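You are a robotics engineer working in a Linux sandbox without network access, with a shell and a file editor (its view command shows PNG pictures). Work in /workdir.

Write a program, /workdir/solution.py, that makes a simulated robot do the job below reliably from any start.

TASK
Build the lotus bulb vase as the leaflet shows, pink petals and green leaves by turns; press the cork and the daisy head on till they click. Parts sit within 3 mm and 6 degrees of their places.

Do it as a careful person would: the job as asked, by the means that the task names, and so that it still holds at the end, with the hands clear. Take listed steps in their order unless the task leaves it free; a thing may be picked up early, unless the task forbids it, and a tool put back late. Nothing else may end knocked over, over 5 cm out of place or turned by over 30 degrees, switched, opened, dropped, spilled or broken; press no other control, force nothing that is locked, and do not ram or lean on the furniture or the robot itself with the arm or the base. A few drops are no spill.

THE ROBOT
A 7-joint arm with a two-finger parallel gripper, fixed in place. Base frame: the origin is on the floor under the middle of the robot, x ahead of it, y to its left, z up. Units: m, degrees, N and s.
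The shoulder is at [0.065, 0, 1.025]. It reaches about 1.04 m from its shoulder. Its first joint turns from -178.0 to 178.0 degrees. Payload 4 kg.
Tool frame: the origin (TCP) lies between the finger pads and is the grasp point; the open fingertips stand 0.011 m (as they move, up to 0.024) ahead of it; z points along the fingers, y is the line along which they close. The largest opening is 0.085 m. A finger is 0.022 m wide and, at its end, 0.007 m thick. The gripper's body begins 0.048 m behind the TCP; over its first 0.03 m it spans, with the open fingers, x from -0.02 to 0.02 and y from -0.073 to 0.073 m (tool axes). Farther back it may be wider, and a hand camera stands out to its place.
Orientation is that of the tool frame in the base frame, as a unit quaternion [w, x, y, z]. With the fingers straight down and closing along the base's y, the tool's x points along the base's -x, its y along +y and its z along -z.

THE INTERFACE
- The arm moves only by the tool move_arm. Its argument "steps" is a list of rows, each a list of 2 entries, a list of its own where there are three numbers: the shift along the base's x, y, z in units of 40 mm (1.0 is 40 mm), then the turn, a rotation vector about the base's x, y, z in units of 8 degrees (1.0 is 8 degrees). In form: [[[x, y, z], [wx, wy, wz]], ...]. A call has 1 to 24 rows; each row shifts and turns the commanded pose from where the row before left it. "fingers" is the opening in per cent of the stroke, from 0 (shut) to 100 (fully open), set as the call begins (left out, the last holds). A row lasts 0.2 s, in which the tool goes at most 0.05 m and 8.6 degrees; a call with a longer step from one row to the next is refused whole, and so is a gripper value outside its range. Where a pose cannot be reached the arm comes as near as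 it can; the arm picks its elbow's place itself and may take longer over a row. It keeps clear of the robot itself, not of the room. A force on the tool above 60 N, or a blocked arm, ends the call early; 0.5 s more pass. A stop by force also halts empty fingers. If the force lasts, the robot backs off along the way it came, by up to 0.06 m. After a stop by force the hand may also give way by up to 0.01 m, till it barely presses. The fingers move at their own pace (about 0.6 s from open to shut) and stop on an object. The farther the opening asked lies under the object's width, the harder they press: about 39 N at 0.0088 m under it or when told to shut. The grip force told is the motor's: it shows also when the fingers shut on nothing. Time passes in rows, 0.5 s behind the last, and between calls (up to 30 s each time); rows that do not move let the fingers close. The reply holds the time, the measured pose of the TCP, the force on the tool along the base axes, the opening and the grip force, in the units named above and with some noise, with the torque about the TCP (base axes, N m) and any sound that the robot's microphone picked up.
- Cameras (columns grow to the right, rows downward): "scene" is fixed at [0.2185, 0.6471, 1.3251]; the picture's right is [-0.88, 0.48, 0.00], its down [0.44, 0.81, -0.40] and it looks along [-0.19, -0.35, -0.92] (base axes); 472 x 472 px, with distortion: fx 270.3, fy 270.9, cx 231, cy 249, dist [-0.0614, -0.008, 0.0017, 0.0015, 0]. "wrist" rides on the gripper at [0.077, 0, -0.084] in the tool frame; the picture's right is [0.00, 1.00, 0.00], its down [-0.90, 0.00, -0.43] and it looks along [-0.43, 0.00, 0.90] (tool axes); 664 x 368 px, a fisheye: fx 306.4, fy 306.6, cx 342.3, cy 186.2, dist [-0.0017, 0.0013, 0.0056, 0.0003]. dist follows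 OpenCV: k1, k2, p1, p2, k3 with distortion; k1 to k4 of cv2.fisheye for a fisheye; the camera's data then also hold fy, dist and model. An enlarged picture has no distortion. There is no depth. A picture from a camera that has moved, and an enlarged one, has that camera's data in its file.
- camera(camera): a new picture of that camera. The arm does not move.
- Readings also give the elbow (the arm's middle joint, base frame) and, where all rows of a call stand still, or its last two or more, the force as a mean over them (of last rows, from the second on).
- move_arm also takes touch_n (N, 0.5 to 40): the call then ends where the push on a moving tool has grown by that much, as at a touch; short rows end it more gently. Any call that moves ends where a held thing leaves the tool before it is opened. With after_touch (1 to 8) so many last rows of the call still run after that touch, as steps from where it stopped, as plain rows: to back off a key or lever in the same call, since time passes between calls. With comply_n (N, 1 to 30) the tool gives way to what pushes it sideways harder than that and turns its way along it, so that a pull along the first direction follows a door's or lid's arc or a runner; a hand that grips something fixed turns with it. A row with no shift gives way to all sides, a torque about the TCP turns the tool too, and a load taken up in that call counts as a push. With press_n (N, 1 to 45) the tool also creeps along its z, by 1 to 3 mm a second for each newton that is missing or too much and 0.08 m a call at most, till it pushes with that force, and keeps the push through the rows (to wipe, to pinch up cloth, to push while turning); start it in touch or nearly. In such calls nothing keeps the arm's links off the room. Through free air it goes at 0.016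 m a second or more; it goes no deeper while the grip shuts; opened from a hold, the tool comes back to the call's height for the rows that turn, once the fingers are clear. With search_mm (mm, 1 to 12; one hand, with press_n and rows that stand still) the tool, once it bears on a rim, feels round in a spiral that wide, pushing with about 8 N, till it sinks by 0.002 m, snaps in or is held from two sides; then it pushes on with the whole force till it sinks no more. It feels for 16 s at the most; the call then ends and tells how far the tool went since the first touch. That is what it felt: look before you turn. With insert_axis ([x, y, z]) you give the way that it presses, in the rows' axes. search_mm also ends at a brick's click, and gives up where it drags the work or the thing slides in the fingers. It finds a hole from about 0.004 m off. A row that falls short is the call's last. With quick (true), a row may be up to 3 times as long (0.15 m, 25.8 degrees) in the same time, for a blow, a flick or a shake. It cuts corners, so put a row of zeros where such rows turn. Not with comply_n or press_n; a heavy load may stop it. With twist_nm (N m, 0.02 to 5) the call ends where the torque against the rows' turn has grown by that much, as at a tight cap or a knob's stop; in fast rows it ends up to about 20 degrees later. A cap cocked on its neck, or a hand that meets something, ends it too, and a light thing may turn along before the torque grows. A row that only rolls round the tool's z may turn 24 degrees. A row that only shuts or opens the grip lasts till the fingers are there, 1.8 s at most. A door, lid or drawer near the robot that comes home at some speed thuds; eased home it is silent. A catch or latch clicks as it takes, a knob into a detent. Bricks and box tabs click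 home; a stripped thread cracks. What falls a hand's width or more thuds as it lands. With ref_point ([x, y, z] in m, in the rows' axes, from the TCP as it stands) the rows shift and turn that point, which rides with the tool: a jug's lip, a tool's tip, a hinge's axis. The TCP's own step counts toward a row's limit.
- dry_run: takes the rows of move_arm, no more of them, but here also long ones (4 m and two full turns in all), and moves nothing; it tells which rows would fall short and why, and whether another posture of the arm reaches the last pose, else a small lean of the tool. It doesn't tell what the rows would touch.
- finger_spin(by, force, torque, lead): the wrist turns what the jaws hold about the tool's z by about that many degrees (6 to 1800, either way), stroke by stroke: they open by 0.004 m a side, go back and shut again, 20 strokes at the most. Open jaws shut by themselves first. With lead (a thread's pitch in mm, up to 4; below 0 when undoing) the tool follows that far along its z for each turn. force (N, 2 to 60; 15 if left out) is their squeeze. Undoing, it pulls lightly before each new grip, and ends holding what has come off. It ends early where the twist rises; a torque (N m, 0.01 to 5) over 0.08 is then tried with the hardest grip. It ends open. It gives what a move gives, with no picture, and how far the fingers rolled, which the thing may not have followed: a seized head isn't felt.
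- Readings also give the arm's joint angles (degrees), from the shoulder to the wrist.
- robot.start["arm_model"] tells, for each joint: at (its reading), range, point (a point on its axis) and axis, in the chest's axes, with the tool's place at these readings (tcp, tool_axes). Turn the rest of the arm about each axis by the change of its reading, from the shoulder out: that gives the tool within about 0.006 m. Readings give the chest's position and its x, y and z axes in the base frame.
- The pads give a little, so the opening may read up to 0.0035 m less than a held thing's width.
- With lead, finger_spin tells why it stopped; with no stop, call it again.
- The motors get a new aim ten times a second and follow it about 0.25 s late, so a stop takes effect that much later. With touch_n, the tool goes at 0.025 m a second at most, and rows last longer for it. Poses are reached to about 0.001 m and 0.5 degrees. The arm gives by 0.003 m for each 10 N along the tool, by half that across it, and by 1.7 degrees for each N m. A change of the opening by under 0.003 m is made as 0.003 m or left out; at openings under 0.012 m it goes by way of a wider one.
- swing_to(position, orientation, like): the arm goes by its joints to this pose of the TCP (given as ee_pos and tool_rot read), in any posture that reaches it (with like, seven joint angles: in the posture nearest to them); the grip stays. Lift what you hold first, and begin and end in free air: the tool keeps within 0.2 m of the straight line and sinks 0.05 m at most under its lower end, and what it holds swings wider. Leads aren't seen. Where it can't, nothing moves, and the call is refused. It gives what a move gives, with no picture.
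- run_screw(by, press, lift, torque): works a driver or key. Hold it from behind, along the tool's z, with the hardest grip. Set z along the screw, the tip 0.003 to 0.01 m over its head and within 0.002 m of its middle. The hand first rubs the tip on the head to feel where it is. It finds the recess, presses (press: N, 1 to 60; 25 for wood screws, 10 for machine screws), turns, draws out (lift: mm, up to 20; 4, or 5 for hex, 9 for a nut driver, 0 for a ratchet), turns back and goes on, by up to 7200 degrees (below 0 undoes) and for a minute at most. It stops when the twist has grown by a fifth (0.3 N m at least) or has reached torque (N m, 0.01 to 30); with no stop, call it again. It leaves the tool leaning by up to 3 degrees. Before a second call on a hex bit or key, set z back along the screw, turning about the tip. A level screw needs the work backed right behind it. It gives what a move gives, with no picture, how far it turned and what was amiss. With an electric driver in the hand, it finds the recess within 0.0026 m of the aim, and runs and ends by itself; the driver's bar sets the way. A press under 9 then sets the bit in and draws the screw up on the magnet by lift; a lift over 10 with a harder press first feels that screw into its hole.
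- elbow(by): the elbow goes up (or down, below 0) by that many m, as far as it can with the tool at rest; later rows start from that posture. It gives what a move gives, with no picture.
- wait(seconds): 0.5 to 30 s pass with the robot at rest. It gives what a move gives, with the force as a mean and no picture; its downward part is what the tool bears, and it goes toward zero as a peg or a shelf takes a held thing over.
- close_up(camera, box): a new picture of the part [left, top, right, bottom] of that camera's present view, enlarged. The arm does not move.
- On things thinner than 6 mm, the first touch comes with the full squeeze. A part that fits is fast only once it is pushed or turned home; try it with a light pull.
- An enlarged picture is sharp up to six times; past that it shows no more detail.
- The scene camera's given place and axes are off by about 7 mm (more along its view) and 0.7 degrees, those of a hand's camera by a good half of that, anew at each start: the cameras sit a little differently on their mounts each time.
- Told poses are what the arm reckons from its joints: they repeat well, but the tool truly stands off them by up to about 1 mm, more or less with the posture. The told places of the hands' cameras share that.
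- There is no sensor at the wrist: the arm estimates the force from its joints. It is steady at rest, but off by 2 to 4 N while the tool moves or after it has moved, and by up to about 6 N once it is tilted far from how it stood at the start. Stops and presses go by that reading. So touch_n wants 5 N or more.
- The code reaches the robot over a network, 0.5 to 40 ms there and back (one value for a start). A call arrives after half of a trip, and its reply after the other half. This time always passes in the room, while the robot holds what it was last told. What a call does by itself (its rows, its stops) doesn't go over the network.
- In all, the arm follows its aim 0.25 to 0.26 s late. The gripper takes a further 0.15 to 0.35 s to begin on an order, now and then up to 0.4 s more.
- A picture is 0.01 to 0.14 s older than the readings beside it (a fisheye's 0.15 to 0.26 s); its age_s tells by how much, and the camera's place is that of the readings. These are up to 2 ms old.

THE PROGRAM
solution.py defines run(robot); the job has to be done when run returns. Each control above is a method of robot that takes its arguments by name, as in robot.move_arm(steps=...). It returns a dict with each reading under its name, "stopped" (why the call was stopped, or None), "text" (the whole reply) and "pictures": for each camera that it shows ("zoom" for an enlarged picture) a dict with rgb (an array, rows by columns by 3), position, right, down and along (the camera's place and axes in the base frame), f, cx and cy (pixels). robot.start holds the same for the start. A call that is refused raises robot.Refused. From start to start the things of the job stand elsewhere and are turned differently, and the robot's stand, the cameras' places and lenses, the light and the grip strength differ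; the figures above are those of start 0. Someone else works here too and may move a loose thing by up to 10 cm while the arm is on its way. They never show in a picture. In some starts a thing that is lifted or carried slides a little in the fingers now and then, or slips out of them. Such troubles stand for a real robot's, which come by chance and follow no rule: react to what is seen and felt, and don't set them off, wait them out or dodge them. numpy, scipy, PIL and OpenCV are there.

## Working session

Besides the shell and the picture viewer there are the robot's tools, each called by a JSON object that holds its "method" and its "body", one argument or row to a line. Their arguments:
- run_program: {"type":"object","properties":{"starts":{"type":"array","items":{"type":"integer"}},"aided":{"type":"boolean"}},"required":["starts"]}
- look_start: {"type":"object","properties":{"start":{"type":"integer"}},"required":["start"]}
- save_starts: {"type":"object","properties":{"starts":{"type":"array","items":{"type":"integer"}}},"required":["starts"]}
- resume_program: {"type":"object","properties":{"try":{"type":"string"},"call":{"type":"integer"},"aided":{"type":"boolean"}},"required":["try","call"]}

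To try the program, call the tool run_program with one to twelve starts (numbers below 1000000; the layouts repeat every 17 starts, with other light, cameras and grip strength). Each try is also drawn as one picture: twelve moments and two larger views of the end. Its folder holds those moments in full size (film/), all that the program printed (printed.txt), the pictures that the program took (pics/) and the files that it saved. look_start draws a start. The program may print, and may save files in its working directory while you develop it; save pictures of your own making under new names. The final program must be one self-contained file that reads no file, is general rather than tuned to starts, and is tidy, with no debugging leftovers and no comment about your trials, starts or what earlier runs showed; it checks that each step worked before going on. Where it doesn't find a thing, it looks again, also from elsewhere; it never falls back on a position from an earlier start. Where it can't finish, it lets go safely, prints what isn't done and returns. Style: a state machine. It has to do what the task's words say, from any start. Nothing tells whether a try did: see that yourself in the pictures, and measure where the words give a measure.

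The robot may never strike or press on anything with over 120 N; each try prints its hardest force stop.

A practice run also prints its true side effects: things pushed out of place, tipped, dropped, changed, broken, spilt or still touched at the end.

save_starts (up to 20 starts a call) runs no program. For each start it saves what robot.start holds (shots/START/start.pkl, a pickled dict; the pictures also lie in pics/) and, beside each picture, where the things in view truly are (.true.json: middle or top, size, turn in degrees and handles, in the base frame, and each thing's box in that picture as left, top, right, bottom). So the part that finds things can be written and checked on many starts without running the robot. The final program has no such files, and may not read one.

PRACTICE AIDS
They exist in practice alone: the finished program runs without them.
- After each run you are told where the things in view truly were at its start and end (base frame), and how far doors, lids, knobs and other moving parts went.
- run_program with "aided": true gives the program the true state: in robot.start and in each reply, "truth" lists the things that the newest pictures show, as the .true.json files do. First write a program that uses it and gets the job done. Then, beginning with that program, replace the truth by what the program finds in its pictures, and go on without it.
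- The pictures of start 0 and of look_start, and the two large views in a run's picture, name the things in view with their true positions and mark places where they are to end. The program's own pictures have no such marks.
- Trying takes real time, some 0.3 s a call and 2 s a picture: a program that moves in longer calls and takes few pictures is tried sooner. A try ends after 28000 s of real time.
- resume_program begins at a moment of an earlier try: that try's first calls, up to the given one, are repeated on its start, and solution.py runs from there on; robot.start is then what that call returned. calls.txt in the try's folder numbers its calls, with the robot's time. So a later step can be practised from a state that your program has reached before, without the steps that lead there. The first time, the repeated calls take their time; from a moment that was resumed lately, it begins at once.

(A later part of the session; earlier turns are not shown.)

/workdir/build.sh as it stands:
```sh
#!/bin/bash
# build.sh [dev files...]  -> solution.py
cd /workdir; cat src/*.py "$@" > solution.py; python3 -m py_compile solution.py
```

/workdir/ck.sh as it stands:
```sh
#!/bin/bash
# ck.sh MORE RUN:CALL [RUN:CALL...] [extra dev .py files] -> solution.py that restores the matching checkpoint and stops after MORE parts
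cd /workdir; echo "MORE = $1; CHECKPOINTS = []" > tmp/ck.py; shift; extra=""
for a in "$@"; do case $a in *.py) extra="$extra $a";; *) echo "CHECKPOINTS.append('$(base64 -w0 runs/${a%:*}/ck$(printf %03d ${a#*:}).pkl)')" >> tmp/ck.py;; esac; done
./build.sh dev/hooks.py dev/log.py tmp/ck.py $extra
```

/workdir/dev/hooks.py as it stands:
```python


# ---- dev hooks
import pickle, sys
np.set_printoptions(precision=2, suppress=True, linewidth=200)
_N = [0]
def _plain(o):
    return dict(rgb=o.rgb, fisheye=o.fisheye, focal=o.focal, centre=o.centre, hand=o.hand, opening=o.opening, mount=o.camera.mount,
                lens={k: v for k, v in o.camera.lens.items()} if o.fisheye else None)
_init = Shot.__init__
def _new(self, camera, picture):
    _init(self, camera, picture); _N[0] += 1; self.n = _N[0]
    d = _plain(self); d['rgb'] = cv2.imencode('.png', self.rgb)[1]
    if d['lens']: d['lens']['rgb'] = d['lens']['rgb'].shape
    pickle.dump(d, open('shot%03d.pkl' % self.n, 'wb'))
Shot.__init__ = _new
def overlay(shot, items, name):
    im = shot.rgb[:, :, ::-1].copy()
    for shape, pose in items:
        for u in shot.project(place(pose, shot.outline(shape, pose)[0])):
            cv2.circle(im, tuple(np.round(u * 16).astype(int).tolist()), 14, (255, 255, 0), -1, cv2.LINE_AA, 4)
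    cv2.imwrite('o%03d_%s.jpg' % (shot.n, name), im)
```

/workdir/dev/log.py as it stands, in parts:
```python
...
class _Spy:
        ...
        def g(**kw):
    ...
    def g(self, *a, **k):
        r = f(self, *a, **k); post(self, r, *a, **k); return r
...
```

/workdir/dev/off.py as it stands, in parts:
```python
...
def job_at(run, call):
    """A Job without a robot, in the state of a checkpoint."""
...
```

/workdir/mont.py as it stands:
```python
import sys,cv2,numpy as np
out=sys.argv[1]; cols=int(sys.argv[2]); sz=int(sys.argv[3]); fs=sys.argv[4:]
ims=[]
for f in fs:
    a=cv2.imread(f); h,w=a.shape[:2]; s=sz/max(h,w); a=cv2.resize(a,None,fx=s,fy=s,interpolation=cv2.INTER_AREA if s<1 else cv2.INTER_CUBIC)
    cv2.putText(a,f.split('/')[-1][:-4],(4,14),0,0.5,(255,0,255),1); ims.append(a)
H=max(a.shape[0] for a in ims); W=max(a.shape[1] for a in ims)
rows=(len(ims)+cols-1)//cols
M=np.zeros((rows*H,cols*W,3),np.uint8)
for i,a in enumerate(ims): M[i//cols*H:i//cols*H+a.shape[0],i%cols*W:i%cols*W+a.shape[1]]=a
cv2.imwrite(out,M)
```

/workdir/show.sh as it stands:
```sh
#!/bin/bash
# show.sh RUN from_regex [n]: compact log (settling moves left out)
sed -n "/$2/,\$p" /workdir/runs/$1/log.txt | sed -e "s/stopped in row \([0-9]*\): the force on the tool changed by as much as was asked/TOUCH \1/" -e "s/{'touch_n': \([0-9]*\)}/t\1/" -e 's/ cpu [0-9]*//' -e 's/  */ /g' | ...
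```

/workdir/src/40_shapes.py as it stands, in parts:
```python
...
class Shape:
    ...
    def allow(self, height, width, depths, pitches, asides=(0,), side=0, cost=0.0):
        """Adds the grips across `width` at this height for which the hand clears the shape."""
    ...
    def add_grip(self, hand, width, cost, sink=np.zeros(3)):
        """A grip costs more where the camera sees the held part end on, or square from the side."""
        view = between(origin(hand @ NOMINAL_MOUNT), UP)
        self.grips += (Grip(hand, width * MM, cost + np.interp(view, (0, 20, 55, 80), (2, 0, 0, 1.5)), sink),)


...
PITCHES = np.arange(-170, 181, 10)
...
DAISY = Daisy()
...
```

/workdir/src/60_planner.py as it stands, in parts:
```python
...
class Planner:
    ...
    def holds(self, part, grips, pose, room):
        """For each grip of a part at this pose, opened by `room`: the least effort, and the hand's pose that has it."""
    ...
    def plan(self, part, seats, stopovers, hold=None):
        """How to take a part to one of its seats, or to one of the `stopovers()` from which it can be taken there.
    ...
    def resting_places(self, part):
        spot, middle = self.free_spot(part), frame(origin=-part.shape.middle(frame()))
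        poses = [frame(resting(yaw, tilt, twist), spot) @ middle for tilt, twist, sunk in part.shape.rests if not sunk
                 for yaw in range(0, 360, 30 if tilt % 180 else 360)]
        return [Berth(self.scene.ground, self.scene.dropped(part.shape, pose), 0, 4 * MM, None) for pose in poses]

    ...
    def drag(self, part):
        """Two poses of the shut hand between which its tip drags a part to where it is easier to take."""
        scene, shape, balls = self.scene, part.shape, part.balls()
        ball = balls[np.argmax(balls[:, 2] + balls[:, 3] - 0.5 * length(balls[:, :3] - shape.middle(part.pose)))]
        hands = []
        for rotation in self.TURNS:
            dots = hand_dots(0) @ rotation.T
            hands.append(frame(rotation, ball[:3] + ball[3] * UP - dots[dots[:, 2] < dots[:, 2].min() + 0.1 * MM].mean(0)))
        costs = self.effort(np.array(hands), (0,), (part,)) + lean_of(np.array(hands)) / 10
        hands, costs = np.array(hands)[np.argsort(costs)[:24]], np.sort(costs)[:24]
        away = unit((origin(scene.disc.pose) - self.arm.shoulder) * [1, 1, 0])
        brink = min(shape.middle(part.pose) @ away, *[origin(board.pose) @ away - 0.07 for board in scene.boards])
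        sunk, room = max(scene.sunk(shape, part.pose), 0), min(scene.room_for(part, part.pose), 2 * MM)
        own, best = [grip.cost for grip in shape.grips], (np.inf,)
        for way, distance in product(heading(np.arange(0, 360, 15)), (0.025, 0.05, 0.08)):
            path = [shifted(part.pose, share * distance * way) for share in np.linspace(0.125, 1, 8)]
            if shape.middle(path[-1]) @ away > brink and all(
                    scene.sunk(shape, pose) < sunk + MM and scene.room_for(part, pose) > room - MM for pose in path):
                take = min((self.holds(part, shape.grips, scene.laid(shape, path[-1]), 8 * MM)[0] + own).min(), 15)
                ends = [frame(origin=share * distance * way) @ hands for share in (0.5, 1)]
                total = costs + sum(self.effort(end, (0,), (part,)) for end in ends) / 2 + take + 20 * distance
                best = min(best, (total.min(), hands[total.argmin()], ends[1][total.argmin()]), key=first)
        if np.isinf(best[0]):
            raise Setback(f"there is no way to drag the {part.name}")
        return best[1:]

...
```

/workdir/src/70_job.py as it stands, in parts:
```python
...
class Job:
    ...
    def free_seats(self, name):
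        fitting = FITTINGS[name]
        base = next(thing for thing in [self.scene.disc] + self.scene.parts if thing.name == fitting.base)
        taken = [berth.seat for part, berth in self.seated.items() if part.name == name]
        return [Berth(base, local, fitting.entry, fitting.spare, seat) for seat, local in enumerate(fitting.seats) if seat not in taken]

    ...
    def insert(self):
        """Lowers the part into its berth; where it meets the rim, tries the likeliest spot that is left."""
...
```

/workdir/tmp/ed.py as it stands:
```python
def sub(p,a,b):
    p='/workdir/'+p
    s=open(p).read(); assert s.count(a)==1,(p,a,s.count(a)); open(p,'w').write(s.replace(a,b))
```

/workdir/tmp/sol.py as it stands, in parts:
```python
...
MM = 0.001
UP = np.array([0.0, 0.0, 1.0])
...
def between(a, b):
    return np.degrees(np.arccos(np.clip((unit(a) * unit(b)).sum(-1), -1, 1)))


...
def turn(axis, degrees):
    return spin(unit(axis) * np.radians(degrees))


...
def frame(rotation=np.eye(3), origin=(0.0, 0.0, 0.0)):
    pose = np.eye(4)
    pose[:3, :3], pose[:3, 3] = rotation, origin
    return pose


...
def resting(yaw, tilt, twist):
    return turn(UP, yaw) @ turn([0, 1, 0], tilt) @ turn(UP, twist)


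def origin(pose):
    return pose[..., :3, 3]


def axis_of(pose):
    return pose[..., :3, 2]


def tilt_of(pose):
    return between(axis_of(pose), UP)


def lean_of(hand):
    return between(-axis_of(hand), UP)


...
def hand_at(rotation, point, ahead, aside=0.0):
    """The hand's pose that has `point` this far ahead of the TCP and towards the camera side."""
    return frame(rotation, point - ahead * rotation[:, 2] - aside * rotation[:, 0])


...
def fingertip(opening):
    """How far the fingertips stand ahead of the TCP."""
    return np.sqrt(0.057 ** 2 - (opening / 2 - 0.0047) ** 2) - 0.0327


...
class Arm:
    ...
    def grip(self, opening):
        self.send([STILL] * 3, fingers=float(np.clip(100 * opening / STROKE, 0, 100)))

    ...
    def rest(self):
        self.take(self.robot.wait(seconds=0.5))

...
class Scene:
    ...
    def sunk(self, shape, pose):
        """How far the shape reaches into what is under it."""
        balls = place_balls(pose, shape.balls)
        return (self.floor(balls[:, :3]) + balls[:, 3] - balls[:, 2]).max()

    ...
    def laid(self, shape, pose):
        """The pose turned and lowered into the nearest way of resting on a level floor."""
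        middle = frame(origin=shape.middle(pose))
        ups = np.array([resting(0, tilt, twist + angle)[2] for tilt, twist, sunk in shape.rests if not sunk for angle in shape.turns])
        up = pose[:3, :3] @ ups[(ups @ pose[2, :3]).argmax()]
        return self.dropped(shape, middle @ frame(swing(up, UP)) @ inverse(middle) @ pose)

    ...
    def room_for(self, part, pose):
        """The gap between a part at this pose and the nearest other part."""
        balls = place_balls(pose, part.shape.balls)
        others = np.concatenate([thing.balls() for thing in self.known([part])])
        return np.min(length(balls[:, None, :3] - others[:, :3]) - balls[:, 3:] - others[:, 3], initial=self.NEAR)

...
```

```bash
cd /workdir; sed -n 60,207p src/40_shapes.py; sed -n 170,245p src/55_finder.py
```

```text
    return np.c_[points, np.full(len(points), radius)]


def prism(corners):
    """The planes (normal, offset) that bound everything under a level polygon."""
    normals = unit(np.cross(np.roll(corners, -1, 0) - corners, UP))
    return np.r_[np.c_[normals, -(normals * corners).sum(1)], [[0, 0, 1, -corners[0, 2]]]]


class Shape:
    """What a thing looks like, what room it takes and how it may be held.

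    `outline(eye)` gives the edge points seen from a place, their tangents, and directions out of the shape.
    `balls` and `solids` fill it, `turns` leave it the same to the fingers, and `rests` are the ways in which it
    may lie about: its tilt, its turn about its own axis, and how deep it stands in a holder.  `marks` are sets of
    points inside it with the colour that shows there; it is noticed by a `patch` of the first colour
    (inner radius, outer radius, and the least share of it that has this colour).
    """
    tint, marks, patch = None, (), None
    balls, solids = np.zeros((0, 4)), ()
    turns, spins, tilts = np.arange(360), [0], range(0, 181, 15)
    grips, rests, mouths = (), (), ()

    def marks_from(self, eye):
        return self.marks

    def above(self, sunk):
        """The shape as it shows when it stands this deep in a holder."""
        return self

    def middle(self, pose):
        return place(pose, 0.5 * (self.balls[:, :3].min(0) + self.balls[:, :3].max(0)))

    def extent(self):
        return (length(self.balls[:, :3] - self.middle(frame())) + self.balls[:, 3]).max()

    def twin(self, pose, like):
        """Of the poses that differ from `pose` only by one of the shape's turns, the nearest to `like`."""
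        twins = pose @ np.array([yawed(angle) for angle in self.turns])
        return twins[(twins[:, :3, :3] * like[:3, :3]).sum((1, 2)).argmax()]

    def allow(self, height, width, depths, pitches, asides=(0,), side=0, cost=0.0):
        """Adds the grips across `width` at this height for which the hand clears the shape."""
        for depth, pitch, aside in product(depths, pitches, asides):
            rotation = turn(UP, side) @ turn([0, 1, 0], pitch) @ hand_turn(0)
            hand = hand_at(rotation, height * MM * UP, fingertip(width * MM) - depth * MM, aside * MM)
            gaps = box_gaps(place_balls(inverse(hand), self.balls), width * MM)
            if gaps[:, :2].min() > -0.6 * MM and gaps[:, 2:].min() > -0.1 * MM:
                awkward = min(abs(pitch) / 45, 1.6) ** 2 + 0.5 * (1 - depth / max(depths)) + abs(aside) / 10
                self.add_grip(hand, width, cost + awkward)

    def add_grip(self, hand, width, cost, sink=np.zeros(3)):
        """A grip costs more where the camera sees the held part end on, or square from the side."""
        view = between(origin(hand @ NOMINAL_MOUNT), UP)
        self.grips += (Grip(hand, width * MM, cost + np.interp(view, (0, 20, 55, 80), (2, 0, 0, 1.5)), sink),)


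class Lathe(Shape):
    """A turned shape, given by (radius, height) from the foot up; `rims` are circles that show as edges."""

    def __init__(self, profile, rims, rests, marks, patch):
        self.profile, self.rests, self.marks, self.patch = np.array(profile) * MM, rests, marks, patch
        self.rims = joined([circle(radius * MM, height * MM, 1.2 * MM) for radius, height in rims])
        corners = np.r_[[[0, self.profile[0, 1]]], self.profile, [[0, self.profile[-1, 1]]]]
        corners = np.insert(corners, 1, 0, axis=1)
        skin = joined([line(a, b, unit(np.cross([0, 1, 0], b - a)), MM) for a, b in zip(corners, corners[1:])])
        self.flanks = [column[np.abs(skin[2][:, 0]) > 0.1] for column in skin]
        middles = np.arange(corners[0, 2] + 2 * MM, corners[-1, 2] - MM, 3 * MM)[:, None] * UP
        inner = np.c_[middles, length(middles[:, None] - skin[0]).min(1)]
        outer = [(r, z) for r, z in rims if (r, z) in profile]
        self.balls = np.concatenate([inner] + [beads(circle((r - 0.5) * MM, np.clip(z, 0.5, profile[-1][1] - 0.5) * MM,
                                                           4 * MM)[0], 0.5 * MM) for r, z in outer])

    def hides(self, points, eye):
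        path = points[:, None] + unit(eye - points)[:, None] * MM * np.geomspace(0.6, 90, 40)[:, None]
        radius = np.interp(path[..., 2], self.profile[:, 1] + 1e-9 * np.arange(len(self.profile)), self.profile[:, 0], 0, 0)
        return (length(path[..., :2]) < radius - 0.08 * MM).any(1)

    def pieces(self, eye):
        points, tangents, normals = self.flanks
        cosine = ((normals * points).sum(1) - normals[:, 2] * eye[2]) / (normals[:, 0] * length(eye[:2]) + 1e-12)
        edge = np.abs(cosine) < 1
        pieces = [self.rims]
        for sign in (-1, 1):
            outward = heading(azimuth(eye) + sign * np.degrees(np.arccos(cosine[edge])))
            columns = [column[edge, :1] * outward + column[edge, 2:] * UP for column in self.flanks]
            kept = np.unique(np.cumsum(length(np.diff(columns[0], axis=0, prepend=0))) // MM, return_index=True)[1]
            pieces.append([column[kept] for column in columns])
        return pieces

    def outline(self, eye):
        columns = joined(self.pieces(eye))
        shown = ~self.hides(columns[0], eye)
        return [column[shown] for column in columns]


class Daisy(Lathe):
    """A hub and a boss, with eight flat petals between them."""
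    RADIUS, UNDERSIDE, TOP = 28 * MM, 8.9 * MM, 10.4 * MM
    spins = np.arange(0, 45, 5)

    def __init__(self):
        super().__init__([(7, 0), (7, 10.4), (8.5, 10.4), (8.5, 18.5), (5, 22)], [(7, 0), (8.5, 18.5), (5, 22)],
                         [(0, 0, 0), (27, 22.5, 0), (153, 22.5, 0), (180, 0, 0)],
                         [(WHITE, MM * (21 * heading(np.arange(0, 360, 45)) + 10 * UP)), (YELLOW, core(4, 20))], (14, 26, 0.3))
        side = [(15, 5.5), (19, 7.5), (24.5, 6.75), (28, 3)]
        corners = np.array([(x, -y, 0) for x, y in side] + [(x, y, 0) for x, y in side[::-1]]) * MM
        petals = [place(yawed(45 * k), corners) for k in range(8)]
        self.petals = joined([piece for petal in petals for piece in polygon(petal, 1.6 * MM)[:-1]])
        middle = 0.5 * (self.UNDERSIDE + self.TOP)
        self.balls = np.concatenate([self.balls] + [beads(circle(r * MM, middle, 4 * MM)[0], 0.75 * MM)
                                                    for r in (12, 17, 22, 27.2)])

    def marks_from(self, eye):
        return self.marks if eye[2] > self.TOP else [self.marks[0], (STEM_GREEN, core(4, 2))]

    def pieces(self, eye):
        points, tangents, outwards = self.petals
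        return super().pieces(eye) + [(points + UP * (self.TOP if eye[2] > self.TOP else self.UNDERSIDE), tangents, outwards)]

    def hides(self, points, eye):
        share = (0.5 * (self.UNDERSIDE + self.TOP) - points[:, 2]) / (eye[2] - points[:, 2])
        crossing = points + share[:, None] * (eye - points)
        return super().hides(points, eye) | (share > 0) & (length(crossing[:, :2]) < self.RADIUS)


class Ring(Shape):
    """Pearls with spacers between them; the origin is the ring's middle."""
    rests, spins, tilts = [(0, 0, 0)], np.arange(0, 25, 4), range(0, 61, 10)

    def __init__(self, radius, pearl, count):
        self.radius, self.pearl = radius * MM, pearl * MM
        self.balls = beads(self.radius * heading(np.linspace(0, 360, 2 * count, endpoint=False)), self.pearl)
        self.marks, self.patch = [(WHITE, self.balls[::2, :3])], (radius - pearl, radius + pearl, 0.35)

    def outline(self, eye):
        middles = self.balls[::2, :3]
        sight = unit(eye - middles)
        tangent = np.cross(UP, middles)
        across = unit(np.cross(tangent, sight))
        beside = np.cross(sight, across)
        pieces = []
        for angle in np.radians(np.add.outer([0, 180], [-30, -15, 0, 15, 30]).ravel()):
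            outward = np.cos(angle) * across + np.sin(angle) * beside
            pieces.append((middles + self.pearl * outward, np.cross(sight, outward), outward))
        return joined(pieces)


            pose = self.posed(shape, resting(yaw, tilt, twist), pixel, floor, sunk)
            merits = self.merits(shape.above(sunk), pose, floor, shifts)
            results.append((merits.max(), yaw, pixel + shifts[merits.argmax()], rest))
        return max(results, key=first)

    def recognise(self, shape, pixel, screen):
        """The resting pose near a seed that explains the picture best."""
        square = azimuth(self.scene.boards[0].pose[:3, 0]) + np.array([0, 180])
        scans = [self.scan(shape, rest, pixel, square if rest[2] else np.arange(0, 360, 12) if rest[0] % 180 else shape.spins, 12)
                 for rest in shape.rests]
        sightings = [Sighting(0.0, None)]
        for merit, yaw, at, rest in scans:
            if merit < max(max(scans, key=first)[0] - 0.2, 0.3):
                continue
            _, yaw, at, (tilt, twist, sunk) = self.scan(shape, rest, at, [yaw] if rest[2] else yaw + np.arange(-9, 10, 3), 3.6)
            rotation = resting(yaw, tilt, twist)
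            balls = place_balls(self.posed(shape, rotation, at, self.scene.table, 0), shape.balls)
            low = balls[balls[:, 2] - balls[:, 3] < self.scene.table + 4 * MM, :3]
            for floor in np.unique(self.scene.floor(low[:, None] + core(8, 0)).round(4)):
                if sunk and floor < self.scene.table + 16 * MM:
                    continue
                guess, lean = self.posed(shape, rotation, at, floor, sunk), 2.0 if sunk else 0.7
                about = level(guess) if sunk else frame(origin=place(guess, shape.marks[0][1].mean(0)))
                pose, _ = fit(shape.above(sunk), guess, [self.shot], (3, 3, 0.4, lean, lean, 8), about, screen, (3, 2, 1, 0.5))
                sightings.append(Sighting(self.merits(shape.above(sunk), pose, floor)[0], pose))
        return max(sightings, key=first)

    def sightings(self, part, near=None, within=0.03):
        """Things in the picture that look like this part and are not some other known thing."""
        shot, scene = self.shot, self.scene
        screen, found = scene.screen(part), []
        for pixel in self.seeds(part.shape):
            ray = shot.ray(pixel)
            path = shot.eye + ray * np.linspace(0, (scene.table - shot.eye[2]) / min(ray[2], -0.2), 200)[:, None]
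            if (near is None or length(path - near).min() < within) and not scene.claims(path, part):
                found.append(self.recognise(part.shape, pixel, screen))
        return [sighting for sighting in found if sighting.pose is not None]


def stick_poses(sketches, part, middle):
    """Poses along the long axis of the space in which all pictures show a stick's colour."""
    scene, colour = sketches[0].scene, part.shape.marks[0][0]
    points = np.r_[middle[:2], scene.table] + 2.5 * MM * np.moveaxis(np.mgrid[-32:32, -32:32, :48], 0, -1)
    filled = np.mean([sketch.read(sketch.colour(colour), sketch.shot.project(points)) for sketch in sketches], 0) > 0.75
    filled &= points[..., 2] > scene.floor(points) - 2 * MM
    for other in scene.known([part]):
        if other.shape in (part.shape, BULB):
            balls = other.balls()
            filled[filled] = (length(points[filled][:, None] - balls[:, :3]) - balls[:, 3]).min(1) > 6 * MM
    lumps = ndimage.label(filled, np.ones((3, 3, 3)))[0]
    if filled.sum() < 20:
        return []
    lump = points[lumps == np.bincount(lumps[filled]).argmax()]
    way, poses = np.linalg.eigh(np.cov(lump.T, bias=True))[1][:, -1], []
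    for axis, roll, slide in product((way, -way), (0, 45, 90, 135), (0, -7 * MM, 7 * MM)):
        rotation = resting(azimuth(axis), between(axis, UP), roll)
        poses.append(frame(rotation, lump.mean(0) + slide * axis - rotation @ part.shape.marks[0][1].mean(0)))
    return poses


def tumbled_poses(sketches, part, middle):
    """The poses near a point, turned any way at all, that agree best with all pictures."""
    shape, floor, found = part.shape, sketches[0].scene.table, []
    steps = 1.5 * MM * np.array(list(product(range(-6, 7), repeat=3)))
    shifts = [sketch.shot.project(middle + steps) - sketch.shot.project(middle) for sketch in sketches]
    for tilt, twist in product(shape.tilts, shape.spins[::3]):
        for yaw in np.linspace(0, 360, 1 + int(23 * np.sin(np.radians(tilt))), endpoint=False):
            rotation = resting(yaw, tilt, twist)
            pose = frame(rotation, middle - shape.middle(frame(rotation)))
            merits = sum(sketch.merits(shape, pose, floor, shift) for sketch, shift in zip(sketches, shifts))
            found.append(Sighting(merits.max(), shifted(pose, steps[merits.argmax()])))
    return [pose for _, pose in sorted(found, key=first, reverse=True)[:10]]
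```

```bash
cd /workdir; sed -n 300,350p src/40_shapes.py; python3 mont.py tmp/m.jpg 4 330 $(ls runs/046_start62/o*_s_daisy.jpg | sed -n '7,8p') $(ls runs/047_start63/o*_s_daisy.jpg | sed -n '7p;10p') $(ls runs/048_start66/o*_s_daisy.jpg | sed -n '1,2p;19p;25p')
```

```text
    def outline(self, eye):
        return self.edges


PITCHES = np.arange(-170, 181, 10)
GLOBE = [(30 * np.cos(a), 41.5 + 30 * np.sin(a)) for a in np.radians(np.arange(-55, 41, 0.5))]

BULB = Lathe([(11, 0), (12, 1.5), (12, 10), (17, 10), (17, 12), (15, 12), (15, 15.5)] + GLOBE +
             [(19, 69), (16.2, 76), (14.4, 83), (13.4, 88), (12.9, 91), (12.9, 108.4), (12.2, 110)],
             [(11, 0), (17, 10), (12.2, 110), (9.8, 110)], [(0, 0, 0), (0, 0, 10), (105, 0, 0)],
             [(SALMON, core(20, 32, 51)), (BLACK, core(5, 102))], (0, 31, 0.15))
BULB.allow(100, 26, [8], [-20, -10, 0, 10, 20])
BULB.allow(41.5, 60, [8, 13], PITCHES, cost=0.5)

CORK = Lathe([(8, 0), (9.4, 2.5), (9.4, 10), (13.5, 10), (13.5, 20.8), (12.5, 22)],
             [(8, 0), (13.5, 10), (12.5, 22), (3.5, 22)], [(0, 0, 0), (67, 0, 0), (90, 0, 0), (180, 0, 0)],
             [(TAN, np.r_[core(6, 4), core(10, 13, 19)])], (0, 12, 0.4))
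CORK.allow(16, 27, [3, 4.5], PITCHES)
CORK.allow(15, 27, [3], [-150, -140, -130, -50, -40, 40, 50, 130, 140, 150], asides=(-6, 6))

STEM = Lathe([(2, 0), (2, 33), (4, 33), (6.5, 36.8), (6.5, 47), (4, 50), (2, 50), (2, 67), (3, 67), (4.5, 70), (2, 70), (2, 78)],
             [(2, 0), (6.5, 47), (4.5, 70), (2, 78)], [(0, 0, 12), (83, 0, 0), (95, 0, 0)],
             [(STEM_GREEN, np.r_[core(4, 39, 45), core(0.5, 22, 62)])], (0, 8, 0.35))
STEM.tint = greenness
STEM.allow(42, 13, [3, 7], PITCHES, asides=(-6, 0, 6))

DAISY = Daisy()
DAISY.allow(15, 17, [3.2], [0])
DAISY.allow(15, 17, [2], [-10, 10], cost=0.2)

LARGE_RING, SMALL_RING = Ring(23.5, 3.8, 15), Ring(18.5, 3.0, 14)
LARGE_RING.allow(0, 54.6, [3.0], [0])
SMALL_RING.allow(0, 43, [2.2, 4], [0])

PETAL, LEAF = Stick(88, pinkness, PINK), Stick(66, greenness, LEAF_GREEN)
PETAL.allow(40, 18, [6], np.arange(-30, 31, 5), side=90)
LEAF.allow(30, 18, [6], np.arange(-30, 31, 5), side=90)
LEAF.allow(30, 18, [4], np.arange(-20, 21, 5), asides=(-6, 6), side=90)
PETAL.allow_corners(44, 55, 28, 12)
LEAF.allow_corners(33, 22, 10)

DISC = Disc()
BRIDGE = np.array([-28.75, -45, 16]) * MM  # the middle of a stick that lies across the inner rails of the trimmings board
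PETAL_BOARD = Board([(0, 0, 200, 130, 18)], product((-75, -25, 25, 75), (-40, 40), [18]))
TRIMMINGS_BOARD = Board([(0, 70, 220, 70, 20)] + [(x, -45, 6, 60, 15) for x in (-76.7, -53.3, -4.2, 14.2)])
```

View /workdir/tmp/m.jpg

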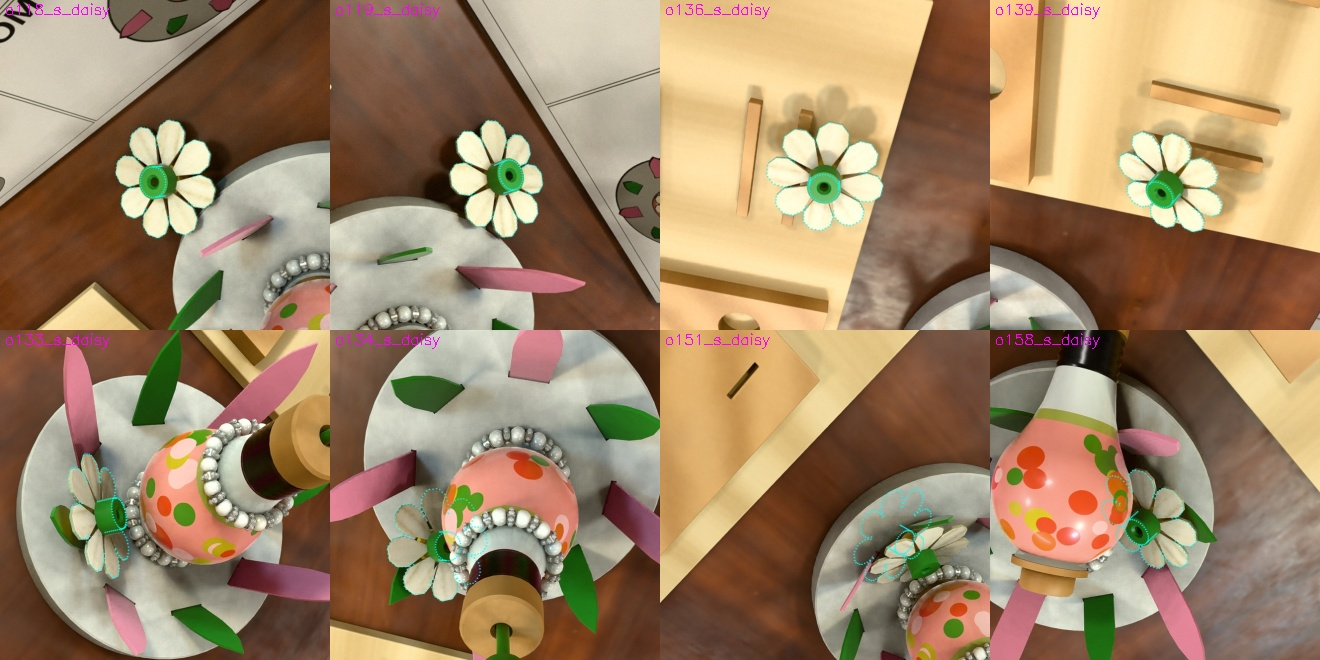

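```bash
cd /workdir; cat > tmp/e1.py <<'E'
import sys; sys.path.insert(0,'/workdir/tmp')
from ed import sub
sub('src/40_shapes.py','''DAISY.allow(15, 17, [2], [-10, 10], cost=0.2)
''','''DAISY.allow(15, 17, [2], [-10, 10], cost=0.2)
DAISY.allow(3, 14, [2, 4], PITCHES[np.abs(PITCHES) > 90], asides=(-7.5, 0, 7.5))
''')
sub('src/40_shapes.py','''    grips, rests, mouths = (), (), ()
''','''    grips, rests, topples, mouths = (), (), (), ()
''')
sub('src/40_shapes.py','''    may lie about: its tilt, its turn about its own axis, and how deep it stands in a holder.  `marks` are sets of
    points inside it with the colour that shows there; it is noticed by a `patch` of the first colour
    (inner radius, outer radius, and the least share of it that has this colour).
''','''    may lie about: its tilt, its turn about its own axis, and how deep it stands in a holder.  From its `topples` it
    falls into a rest.  `marks` are sets of points inside it with the colour that shows there; it is noticed by a
    `patch` of the first colour (inner radius, outer radius, and the least share of it that has this colour).
''')
sub('src/40_shapes.py','''    spins = np.arange(0, 45, 5)

    def __init__(self):
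        super().__init__([(7, 0)''','''    spins, topples = np.arange(0, 45, 5), [(58, 22.5, 0)]

    def __init__(self):
        super().__init__([(7, 0)''')
sub('src/60_planner.py','''        poses = [frame(resting(yaw, tilt, twist), spot) @ middle for tilt, twist, sunk in part.shape.rests if not sunk
                 for yaw in range(0, 360, 30 if tilt % 180 else 360)]''','''        poses = [frame(resting(yaw, tilt, twist), spot) @ middle for tilt, twist, sunk in chain(part.shape.rests, part.shape.topples)
                 if not sunk for yaw in range(0, 360, 30 if tilt % 180 else 360)]''')
sub('src/60_planner.py','''        sunk, room = max(scene.sunk(shape, part.pose), 0), min(scene.room_for(part, part.pose), 2 * MM)''','''        sunk, room = max(scene.sunk(shape, part.pose), 0), np.clip(scene.room_for(part, part.pose), MM, 2 * MM)''')
E
python3 tmp/e1.py; cat > tmp/h.py <<'E'
import sys,re; sys.path.insert(0,'/workdir/dev')
from off import *
print(len(DAISY.grips), [(round(between(-axis_of(g.hand),UP)),round(g.cost,1)) for g in DAISY.grips])
for run,call in (('046_start62',496),('047_start63',605),('047_start63',624),('048_start66',654),('048_start66',750)):
    job=job_at('/workdir/runs/'+run,call); part=job.part=job.scene.parts[-1]
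    for i in range(4):
        t=time.time()
        try: p=job.planner.plan(part,job.free_seats('daisy'),job.stopovers)
        except Setback as e: print(run,call,e); break
        print(run,call,'tilt %.0f'%tilt_of(part.pose),'w%.0f pitch %.0f lean %.0f->%.0f'%(p.grip.width*1000,between(-axis_of(p.grip.hand),UP),lean_of(p.hand),lean_of(p.release)),origin(p.grip.hand)*1000,'to',p.berth.base.name,'tilt %.0f'%tilt_of(p.berth.pose),origin(p.berth.pose)*1000,'%.0fs'%(time.time()-t))
        if p.berth.seat is not None: break
        part.pose=job.scene.laid(part.shape,p.berth.pose)
E
python3 tmp/h.py
```

```text
51 [(0, np.float64(0.0)), (10, np.float64(0.2)), (10, np.float64(0.2)), (170, np.float64(5.1)), (170, np.float64(4.3)), (170, np.float64(5.1)), (160, np.float64(4.3)), (160, np.float64(5.1)), (150, np.float64(4.3)), (150, np.float64(5.1)), (140, np.float64(5.1)), (130, np.float64(5.1)), (120, np.float64(5.1)), (110, np.float64(4.8)), (100, np.float64(4.2)), (100, np.float64(5.1)), (110, np.float64(5.1)), (120, np.float64(5.1)), (130, np.float64(5.1)), (140, np.float64(5.1)), (150, np.float64(5.1)), (150, np.float64(4.3)), (160, np.float64(5.1)), (160, np.float64(4.3)), (170, np.float64(5.1)), (170, np.float64(4.3)), (170, np.float64(5.1)), (180, np.float64(5.1)), (180, np.float64(4.3)), (180, np.float64(5.1)), (170, np.float64(4.1)), (170, np.float64(4.8)), (160, np.float64(4.8)), (150, np.float64(4.8)), (140, np.float64(4.8)), (130, np.float64(4.8)), (120, np.float64(4.8)), (110, np.float64(4.5)), (100, np.float64(3.9)), (100, np.float64(4.8)), (110, np.float64(4.8)), (120, np.float64(4.8)), (130, np.float64(4.8)), (140, np.float64(4.8)), (150, np.float64(4.8)), (160, np.float64(4.8)), (170, np.float64(4.8)), (170, np.float64(4.1)), (180, np.float64(4.8)), (180,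 np.float64(4.1)), (180, np.float64(4.8))]
046_start62 496 tilt 153 w14 pitch 130 lean 42->72 [-12.23   0.   -17.05] to table tilt 58 [282.49 465.74 796.79] 6s
046_start62 496 tilt 27 w17 pitch 0 lean 27->0 [ 0.    0.   35.97] to stem tilt 0 [491.67 337.8  951.76] 0s
047_start63 605 tilt 180 w14 pitch 110 lean 70->52 [ 16.47   0.   -10.97] to table tilt 58 [232.23 488.52 796.69] 5s
047_start63 605 tilt 27 w17 pitch 0 lean 27->1 [ 0.    0.   35.97] to stem tilt 1 [465.27 299.4  951.93] 0s
047_start63 624 tilt 153 w14 pitch 100 lean 53->43 [-18.64   0.    -7.9 ] to table tilt 58 [232.23 488.52 796.69] 6s
047_start63 624 tilt 27 w17 pitch 0 lean 27->1 [ 0.    0.   35.97] to stem tilt 1 [465.27 299.4  951.93] 0s
048_start66 654 there is no way to move the daisy
048_start66 750 there is no way to move the daisy
```

```bash
cd /workdir; sed -n 238,246p src/40_shapes.py; grep -n -A14 "^def hand_at\|^def hand_turn\|^def hand_boxes" src/*.py | cut -d- -f3- | cut -c1-150; cat > tmp/h.py <<'E'
import sys,re; sys.path.insert(0,'/workdir/dev')
from off import *
base=DAISY.grips
DAISY.grips=()
DAISY.allow(9.65,55,[4,8,12],PITCHES,asides=(-6,0,6)); rim=DAISY.grips
DAISY.grips=()
for slant in range(-60,61,15):
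  for sign in (-1,1):
    for depth in (8,12):
        # closing along the daisy's z, approaching along -x
        rot=turn(UP,slant)@np.stack([np.cross([0,0,sign],[-1,0,0]),[0,0,sign],[-1,0,0]],1)
        DAISY.add_grip(hand_at(rot,np.array([28,0,9.65])*MM,fingertip(1.5*MM)-depth*MM),1.5,1.0)
pinch=DAISY.grips
for run,call in (('046_start62',496),('047_start63',605),('047_start63',624),('048_start66',654),('048_start66',750)):
    job=job_at('/workdir/runs/'+run,call); part=job.part=job.scene.parts[-1]
    for name,g in (('hub',base),('rim',rim),('pinch',pinch)):
        out=[]
        for room in (14,8,4):
            c,h=job.planner.holds(part,g,part.pose,room*MM)
            out.append('%d best %.1f lean %.0f'%(np.isfinite(c).sum(),c.min(),lean_of(h[c.argmin()])))
        print(run,call,name,out)
E
python3 tmp/h.py
```

```text
        shallow = [(-40, -1, 7.0), (-25, -1, 3.0), (-12, -1, 3.5), (12, -1, 3.5), (25, -1, 3.0), (40, -1, 7.0)]
        for height, (slant, depth, cost), sign in product(heights, deep + shallow, (-1, 1)):
            rotation = turn(UP, 90) @ turn([0, 1, 0], sign * (90 + slant)) @ hand_turn(0)
            down = np.array([0, -sign * MM, 0])
            hand = hand_at(rotation, height * MM * UP + depth * down, fingertip(18 * MM), np.sign(sign * slant) * 11 * MM)
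            self.add_grip(hand, 18, cost + abs(height - heights[0]) / 20, 7 * down @ rotation * (depth < 0))


class Slots(Shape):
src/10_geometry.py:149:def hand_turn(yaw, back=UP):
    """The hand with its camera side towards `yaw`, then leaned until its back end points along `back`."""
    side = heading(yaw)
    return swing(UP, back) @ np.stack([side, np.cross(side, UP), -UP], 1)


def hand_yaw(pose):
    return azimuth(swing(-axis_of(pose), UP) @ pose[:3, 0])


src/10_geometry.py:159:def hand_at(rotation, point, ahead, aside=0.0):
    """The hand's pose that has `point` this far ahead of the TCP and towards the camera side."""
    return frame(rotation, point - ahead * rotation[:, 2] - aside * rotation[:, 0])

src/20_arm.py:15:def hand_boxes(opening):
    """The hand as boxes in the tool frame: their middles and half sizes.  The first two are the pads."""
    h, tip = opening / 2 / MM, fingertip(opening) / MM
    swung = np.arcsin(37.8 / 57) - np.arcsin((h - 4.7) / 57) - 0.13
    knuckle = np.array([30.6 + 31.8 * np.cos(swung), -83.8 + 31.8 * np.sin(swung)])
    pairs = [(11, h, h + 7, tip - 37.5, tip),
             (8.5, h + 7, h + 13, tip - 40, tip - 5),
             (14, h, h + 22, tip - 58, tip - 36),
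             (19, 0.5 * h + 3, h + 14, -80, tip - 42),
             (14, 24, knuckle[0] + 5, -95, knuckle[1])]
    pairs += [(14, y - 12, y + 7, z - 8, z + 8) for y, z in np.linspace([h + 26, tip - 51], knuckle, 4)]
    spans = [s for x, y0, y1, z0, z1 in pairs for s in ((-x, x, y0, y1, z0, z1), (-x, x, -y1, -y0, z0, z1))]
    spans += [(-16, 16, -42, 42, -105, -48), (-37.5, 37.5, -24, 24, -150, -104), (-24, 24, -37.5, 37.5, -150, -104),
              (-54, -30, -18, 18, -121, -85), (62, 99, -15, 15, -117, -84), (35, 65, -8, 8, -128, -104),
              (30, 80, -47, 47, -168, -140), (-42, 42, -42, 42, -355, -150)]
046_start62 496 hub ['10 best 0.2 lean 42', '14 best 0.2 lean 42', '14 best 0.2 lean 42']
046_start62 496 rim ['1 best 1.7 lean 9', '2 best 1.4 lean 9', '2 best 1.2 lean 9']
046_start62 496 pinch ['0 best inf lean 109', '0 best inf lean 109', '0 best inf lean 109']
047_start63 605 hub ['41 best 0.0 lean 0', '41 best 0.0 lean 0', '41 best 0.0 lean 0']
047_start63 605 rim ['52 best 0.0 lean 20', '52 best 0.1 lean 20', '52 best 0.0 lean 20']
047_start63 605 pinch ['0 best inf lean 90', '0 best inf lean 90', '0 best inf lean 90']
047_start63 624 hub ['48 best 0.0 lean 7', '48 best 0.0 lean 7', '48 best 0.0 lean 7']
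047_start63 624 rim ['66 best 0.2 lean 27', '60 best 0.2 lean 27', '62 best 0.2 lean 27']
047_start63 624 pinch ['0 best inf lean 98', '10 best 1.9 lean 63', '14 best 1.7 lean 63']
048_start66 654 hub ['0 best inf lean 134', '0 best inf lean 134', '0 best inf lean 134']
048_start66 654 rim ['0 best inf lean 36', '0 best inf lean 36', '0 best inf lean 36']
048_start66 654 pinch ['0 best inf lean 103', '0 best inf lean 103', '0 best inf lean 103']
048_start66 750 hub ['0 best inf lean 146', '0 best inf lean 146', '0 best inf lean 146']
048_start66 750 rim ['2 best 1.7 lean 38', '2 best 1.7 lean 38', '2 best 1.7 lean 38']
048_start66 750 pinch ['20 best 1.2 lean 61', '20 best 1.2 lean 61', '24 best 1.2 lean 61']
```

```bash
cd /workdir; for r in runs/03[57]_* runs/04[025]_*; do python3 story.py $(basename $r) 2>/dev/null | grep -E "SLIP|slipped" | sed "s/^/$(basename $r) /" | cut -c1-170; done; ls -d runs/03[57]_* runs/04[025]_* | wc -l
```

```text
035_start46 petal #189: p0/1>disc !226 SLIP; st 0.62/0.23 [519 376 775] t98 p80/10>table !258 fingers missed the petal; st 0.81/0.41 [528 387 773] t104 !271 no way to mov
040_start59 petal #279: p5/3>disc !289 SLIP; st 1.09/0.86 [317 534 780] t90 st 1.04/0.64 [317 534 781] t90
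040_start59 petal #310: p102/12>trimmings !322 SLIP; st 1.04/0.68 [349 499 780 ] t90 st 0.97/0.57 [349 499 780] t90
040_start71 cork #138: p0/0>bulb !148 SLIP; st-NO 0.41/0.16 [638 52 780] t64 st 0.57/0.34 [639 58 788] t178
042_start69 leaf #423: p5/5>disc !434 SLIP; st 1.01/0.76 [270 530 778] t90 st 1.01/0.72 [271 530 779] t90
042_start75 petal #255: p0/1>disc !267 SLIP; st-NO 0.00/0.00 [501 438 803] t12 st 1.02/0.67 [453 552 777 ] t101 st 1.04/0.63 [454 552 777] t102
045_start66 stem #439: p10/10>cork !449 SLIP; st 0.89/0.46 [653 253 775 ] t83 st 0.89/0.53 [654 253 774] t83
045_start66 stem #779: p60/35>cork !800 is not where it was; FIND_DISC !813 is not where it was; FIND_DISC !826 is not where it was; FIND_DISC p60/23>cork !859 is not whe
045_start67 leaf #388: p0/0>disc !399 SLIP; st 1.01/0.86 [276 378 777] t90 st 1.00/0.88 [276 378 777] t91
045_start67 leaf #422: p115/25>trimmings !433 SLIP; st 1.16/0.83 [382 283 760] t90 st 1.15/0.67 [382 283 760] t90
045_start67 leaf #490: p65/25>petal !503 SLIP; st 1.06/0.83 [382 315 760] t90 st 1.05/0.93 [382 315 760] t90
26
```

```bash
cd /workdir; ./ck.sh 1 046_start62:496 047_start63:605 047_start63:624; sed -n '494,498p' runs/046_start62/calls.txt | cut -c1-150
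```

```text
494 803.2 s move_arm
495 804.3 s wait
496 804.3 s close_up
497 822.2 s move_arm
498 825.8 s move_arm
```

{"method": "resume_program", "body": {
  "try": "046_start62",
  "call": 496
}}

```text
start 62: the program ran to its end; ended at 985 s after 101 calls; force stops 0; side effects: none; picture: runs/049_start62/film.png
truly, at the start (base frame, m): slotted lotus disc middle [0.491, 0.338, 0.774], turned -47.0 degrees; pink craft stick petal middle [0.219, 0.482, 0.812], turned 44.0 degrees; green craft stick leaf middle [0.288, 0.412, 0.801], turned 44.0 degrees; pink craft stick petal middle [0.311, 0.502, 0.812], turned 44.0 degrees; green craft stick leaf middle [0.253, 0.448, 0.801], turned 44.0 degrees; pink craft stick petal middle [0.324, 0.374, 0.812], turned 44.0 degrees; green craft stick leaf middle [0.275, 0.539, 0.801], turned 44.0 degrees; pink craft stick petal middle [0.381, 0.43, 0.812], turned 44.0 degrees; green craft stick leaf middle [0.345, 0.467, 0.801], turned 44.0 degrees; large pearl ring middle [0.523, 0.121, 0.779], turned -45.0 degrees; dabbed bulb middle [0.602, 0.191, 0.825], turned -45.0 degrees; small pearl ring middle [0.572, 0.071, 0.778], turned -45.0 degrees; flower stem middle [0.661, 0.152, 0.807], turned -45.0 degrees; cork middle [0.673, 0.051, 0.779], turned -107.0 degrees; daisy head middle [0.701, 0.203, 0.771], turned -134.0 degrees; trimmings board middle [0.601, 0.106, 0.77], turned -45.0 degrees
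truly, at the end (base frame, m): slotted lotus disc middle [0.491, 0.338, 0.774], turned -47.0 degrees; pink craft stick petal middle [0.537, 0.381, 0.807], turned -47.0 degrees; green craft stick leaf middle [0.433, 0.34, 0.797], turned -92.0 degrees; pink craft stick petal middle [0.534, 0.292, 0.807], turned -137.0 degrees; green craft stick leaf middle [0.55, 0.336, 0.797], turned 88.0 degrees; pink craft stick petal middle [0.448, 0.384, 0.807], turned 43.0 degrees; green craft stick leaf middle [0.493, 0.396, 0.797], turned -2.0 degrees; pink craft stick petal middle [0.445, 0.295, 0.807], turned -47.0 degrees; green craft stick leaf middle [0.489, 0.28, 0.797], turned 178.0 degrees; large pearl ring middle [0.49, 0.338, 0.784], turned -40.0 degrees; dabbed bulb middle [0.492, 0.338, 0.833], turned -32.0 degrees; small pearl ring middle [0.492, 0.338, 0.857], turned -56.0 degrees; flower stem middle [0.492, 0.338, 0.921], turned -36.0 degrees; cork middle [0.492, 0.338, 0.889], turned -115.0 degrees; daisy head middle [0.492, 0.338, 0.963], turned 59.0 degrees; lotus leaflet middle [0.617, 0.547, 0.893], turned -53.0 degrees
The vase is built.
calls 597 shots 134 cpu 27
```

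{"method": "resume_program", "body": {
  "try": "047_start63",
  "call": 605
}}

```text
start 63: the program ran to its end; ended at 1842 s after 483 calls; force stops 0; side effects: none; picture: runs/050_start63/film.png
truly, at the start (base frame, m): slotted lotus disc middle [0.467, 0.298, 0.774], turned 137.0 degrees; pink craft stick petal middle [0.181, 0.47, 0.812], turned 46.0 degrees; green craft stick leaf middle [0.252, 0.401, 0.801], turned 46.0 degrees; pink craft stick petal middle [0.273, 0.492, 0.812], turned 46.0 degrees; green craft stick leaf middle [0.216, 0.436, 0.801], turned 46.0 degrees; pink craft stick petal middle [0.289, 0.365, 0.812], turned 46.0 degrees; green craft stick leaf middle [0.236, 0.529, 0.801], turned 46.0 degrees; pink craft stick petal middle [0.345, 0.422, 0.812], turned 46.0 degrees; green craft stick leaf middle [0.307, 0.459, 0.801], turned 46.0 degrees; large pearl ring middle [0.524, 0.105, 0.779], turned -42.0 degrees; dabbed bulb middle [0.598, 0.179, 0.825], turned -42.0 degrees; small pearl ring middle [0.576, 0.058, 0.778], turned -42.0 degrees; flower stem middle [0.66, 0.144, 0.807], turned -42.0 degrees; cork middle [0.669, 0.204, 0.779], turned 31.0 degrees; daisy head middle [0.423, 0.103, 0.771], turned -7.0 degrees; trimmings board middle [0.603, 0.095, 0.77], turned -42.0 degrees
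truly, at the end (base frame, m): slotted lotus disc middle [0.467, 0.298, 0.774], turned 137.0 degrees; pink craft stick petal middle [0.424, 0.252, 0.807], turned 137.0 degrees; green craft stick leaf middle [0.526, 0.3, 0.797], turned 92.0 degrees; pink craft stick petal middle [0.421, 0.341, 0.807], turned 47.0 degrees; green craft stick leaf middle [0.409, 0.296, 0.797], turned 92.0 degrees; pink craft stick petal middle [0.51, 0.344, 0.807], turned -43.0 degrees; green craft stick leaf middle [0.469, 0.24, 0.797], turned -178.0 degrees; pink craft stick petal middle [0.513, 0.255, 0.807], turned -133.0 degrees; green craft stick leaf middle [0.465, 0.356, 0.797], turned 2.0 degrees; large pearl ring middle [0.467, 0.297, 0.784], turned -36.0 degrees; dabbed bulb middle [0.467, 0.298, 0.833], turned -26.0 degrees; small pearl ring middle [0.467, 0.298, 0.857], turned -58.0 degrees; flower stem middle [0.558, 0.281, 0.767], turned -41.0 degrees; cork middle [0.467, 0.298, 0.889], turned 95.0 degrees; daisy head middle [0.246, 0.48, 0.789], turned -112.0 degrees; lotus leaflet middle [0.575, 0.581, 0.893], turned -43.0 degrees
truly, parts that move: turntable plate turns from 0 (shut) to 360 (open) degrees: -0 at the start, -0 to -0 on the way, -0 at the end; tweezers arm turns from 0 (shut) to 4 (open) degrees: -0 at the start, -0 to -0 on the way, -0 at the end
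614 Setback: the daisy is not where it was
658 Setback: the bulb is not where it was
673 Setback: the stem is not where it was
687 Setback: the stem is not where it was
720 Setback: the stem is not where it was
734 Setback: the stem is not where it was
747 Setback: the cork is not where it was
784 Setback: the stem is not where it was
798 Setback: the stem is not where it was
812 Setback: the stem is not where it was
837 Setback: the daisy is not where it was
872 Setback: the stem is not where it was
887 Setback: the stem is not where it was
901 Setback: the stem is not where it was
938 Setback: the stem is not where it was
952 Setback: the stem is not where it was
966 Setback: the stem is not where it was
1006 Setback: the stem is not where it was
1020 Setback: the stem is not where it was
1032 Setback: the bulb is not where it was
1057 Setback: there is no way to move the daisy
1057 Setback: there is no way to drag the daisy
1085 Setback: the daisy is nowhere to be seen
Not done: daisy.
calls 1088 shots 322 cpu 214
```

```bash
cd /workdir; python3 story.py 049_start62 050_start63 | cut -c1-330 | head -12; ./show.sh 050_start63 "CARRY daisy #6[45]" 42 | grep -v "^ disc 0" | cut -c1-150
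```

```text
== 049_start62
daisy #498: p130/42>table p0/0>stem
== 050_start63
daisy #607: conf-NO !614 daisy is not where it was; st-NO 0.22/0.23 [512 119 772 ] t113 st 0.97/0.55 [422 103 770] t0
daisy #641: p0/0>stem !658 is not where it was; FIND_DISC !673 stem is not where it was; FIND_DISC !687 stem is not where it was; FIND_DISC p0/0>stem !720 stem is not where it was; FIND_DISC !734 stem is not where it was; FIND_DISC !747 is not where it was; FIND_DISC p0/0>stem !784 stem is not where it was; FIND_DISC !798 stem i
daisy #851: p0/0>stem !872 stem is not where it was; FIND_DISC !887 stem is not where it was; FIND_DISC !901 stem is not where it was; FIND_DISC p0/0>stem !938 stem is not where it was; FIND_DISC !952 stem is not where it was; FIND_DISC !966 stem is not where it was; FIND_DISC p0/0>stem !1006 stem is not where it was; FIND_DISC 

CARRY daisy #651
 measure daisy 0.60/0.64 [-0.09 0.04 -0.02] mm [ 0.3 -0.1 0.1] deg shot 149
 measure bulb 0.31/0.10 [-0.06 -0.09 0.01] mm [ 0. -0. -0.] deg shot 151
RECOVER daisy #658 the bulb is not where it was
 short 21.02
FIND_DISC daisy #658
BACK_OUT daisy #663
 plan w17 cost 0.00 lean -1->1 roll -6->-6 final ('stem', 0) [ 0. 0.5 35.9] pitch 0 open 17
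CARRY daisy #664
 measure daisy 0.78/0.71 [-0.07 -0.23 0.01] mm [0.7 0.3 0.2] deg shot 155
 measure bulb 0.53/0.23 [-0.12 0.05 0.01] mm [-0. -0. 0.] deg shot 157
 measure cork 0.64/0.72 [-0.3 0.27 -0.06] mm [-0. -0. -0.] deg shot 158
 measure stem 0.00/0.11 [ 0.03 0.03 -0. ] mm [-0.9 1. 0. ] deg shot 159
RECOVER daisy #673 the stem is not where it was
 short 21.71
FIND_DISC daisy #673
BACK_OUT daisy #677
 plan w17 cost 0.00 lean -1->1 roll 9->9 final ('stem', 0) [-0.1 1.2 35.9] pitch 1 open 17
CARRY daisy #678
 measure daisy 0.75/0.69 [0.12 0.19 0.01] mm [ 0.5 -0.1 1.5] deg shot 163
 measure bulb 0.52/0.25 [-0.06 0.2 0.05] mm [-0.1 -0. -0. ] deg shot 165
 measure cork 0.62/0.75 [ 0.07 -0.04 -0.13] mm [0. 0. 0.] deg shot 166
 measure stem -0.01/0.13 [0.04 0.04 0.03] mm [ 2.5 -0.1 -15. ] deg shot 167
RECOVER daisy #687 the stem is not where it was
 short 22.56
FIND_DISC daisy #687
BACK_OUT daisy #691
 plan w17 cost 0.00 lean -1->1 roll 4->4 final ('table', None) [-0.1 1.3 35.9] pitch 1 open 17
CARRY daisy #692
 measure daisy 0.70/0.58 [ 0.01 0.04 -0. ] mm [-0.8 -0.2 -0. ] deg shot 171
SET_DOWN daisy #697
 #698 24 t5 z818.2 F [0.0, -0.6, 0.2] w16.8 40.0 | | 
 #699 3 t5 z813.8 F [-1.2, -0.2, 2.6] w16.8 40.1 | | 
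RELEASE daisy #699
 short -0.19
APPROACH daisy #702
 plan w17 cost 0.00 lean 0->2 roll 5->-21 final ('stem', 0) [ 0. 0. 36.] pitch 0 open 31
 confirm daisy True 0.92/0.79 [239.8 484.3 789.1] tilt 0.0 moved [-0.3 0.1 0. ] shot 172
GRASP daisy #706
 #708 5 t7 z816.9 F [0.3, 0.0, 1.1] w31.6 0.0 | | 
 #709 2 t7 z814.0 F [0.5, -0.4, 0.5] w31.6 0.0 | | 
```

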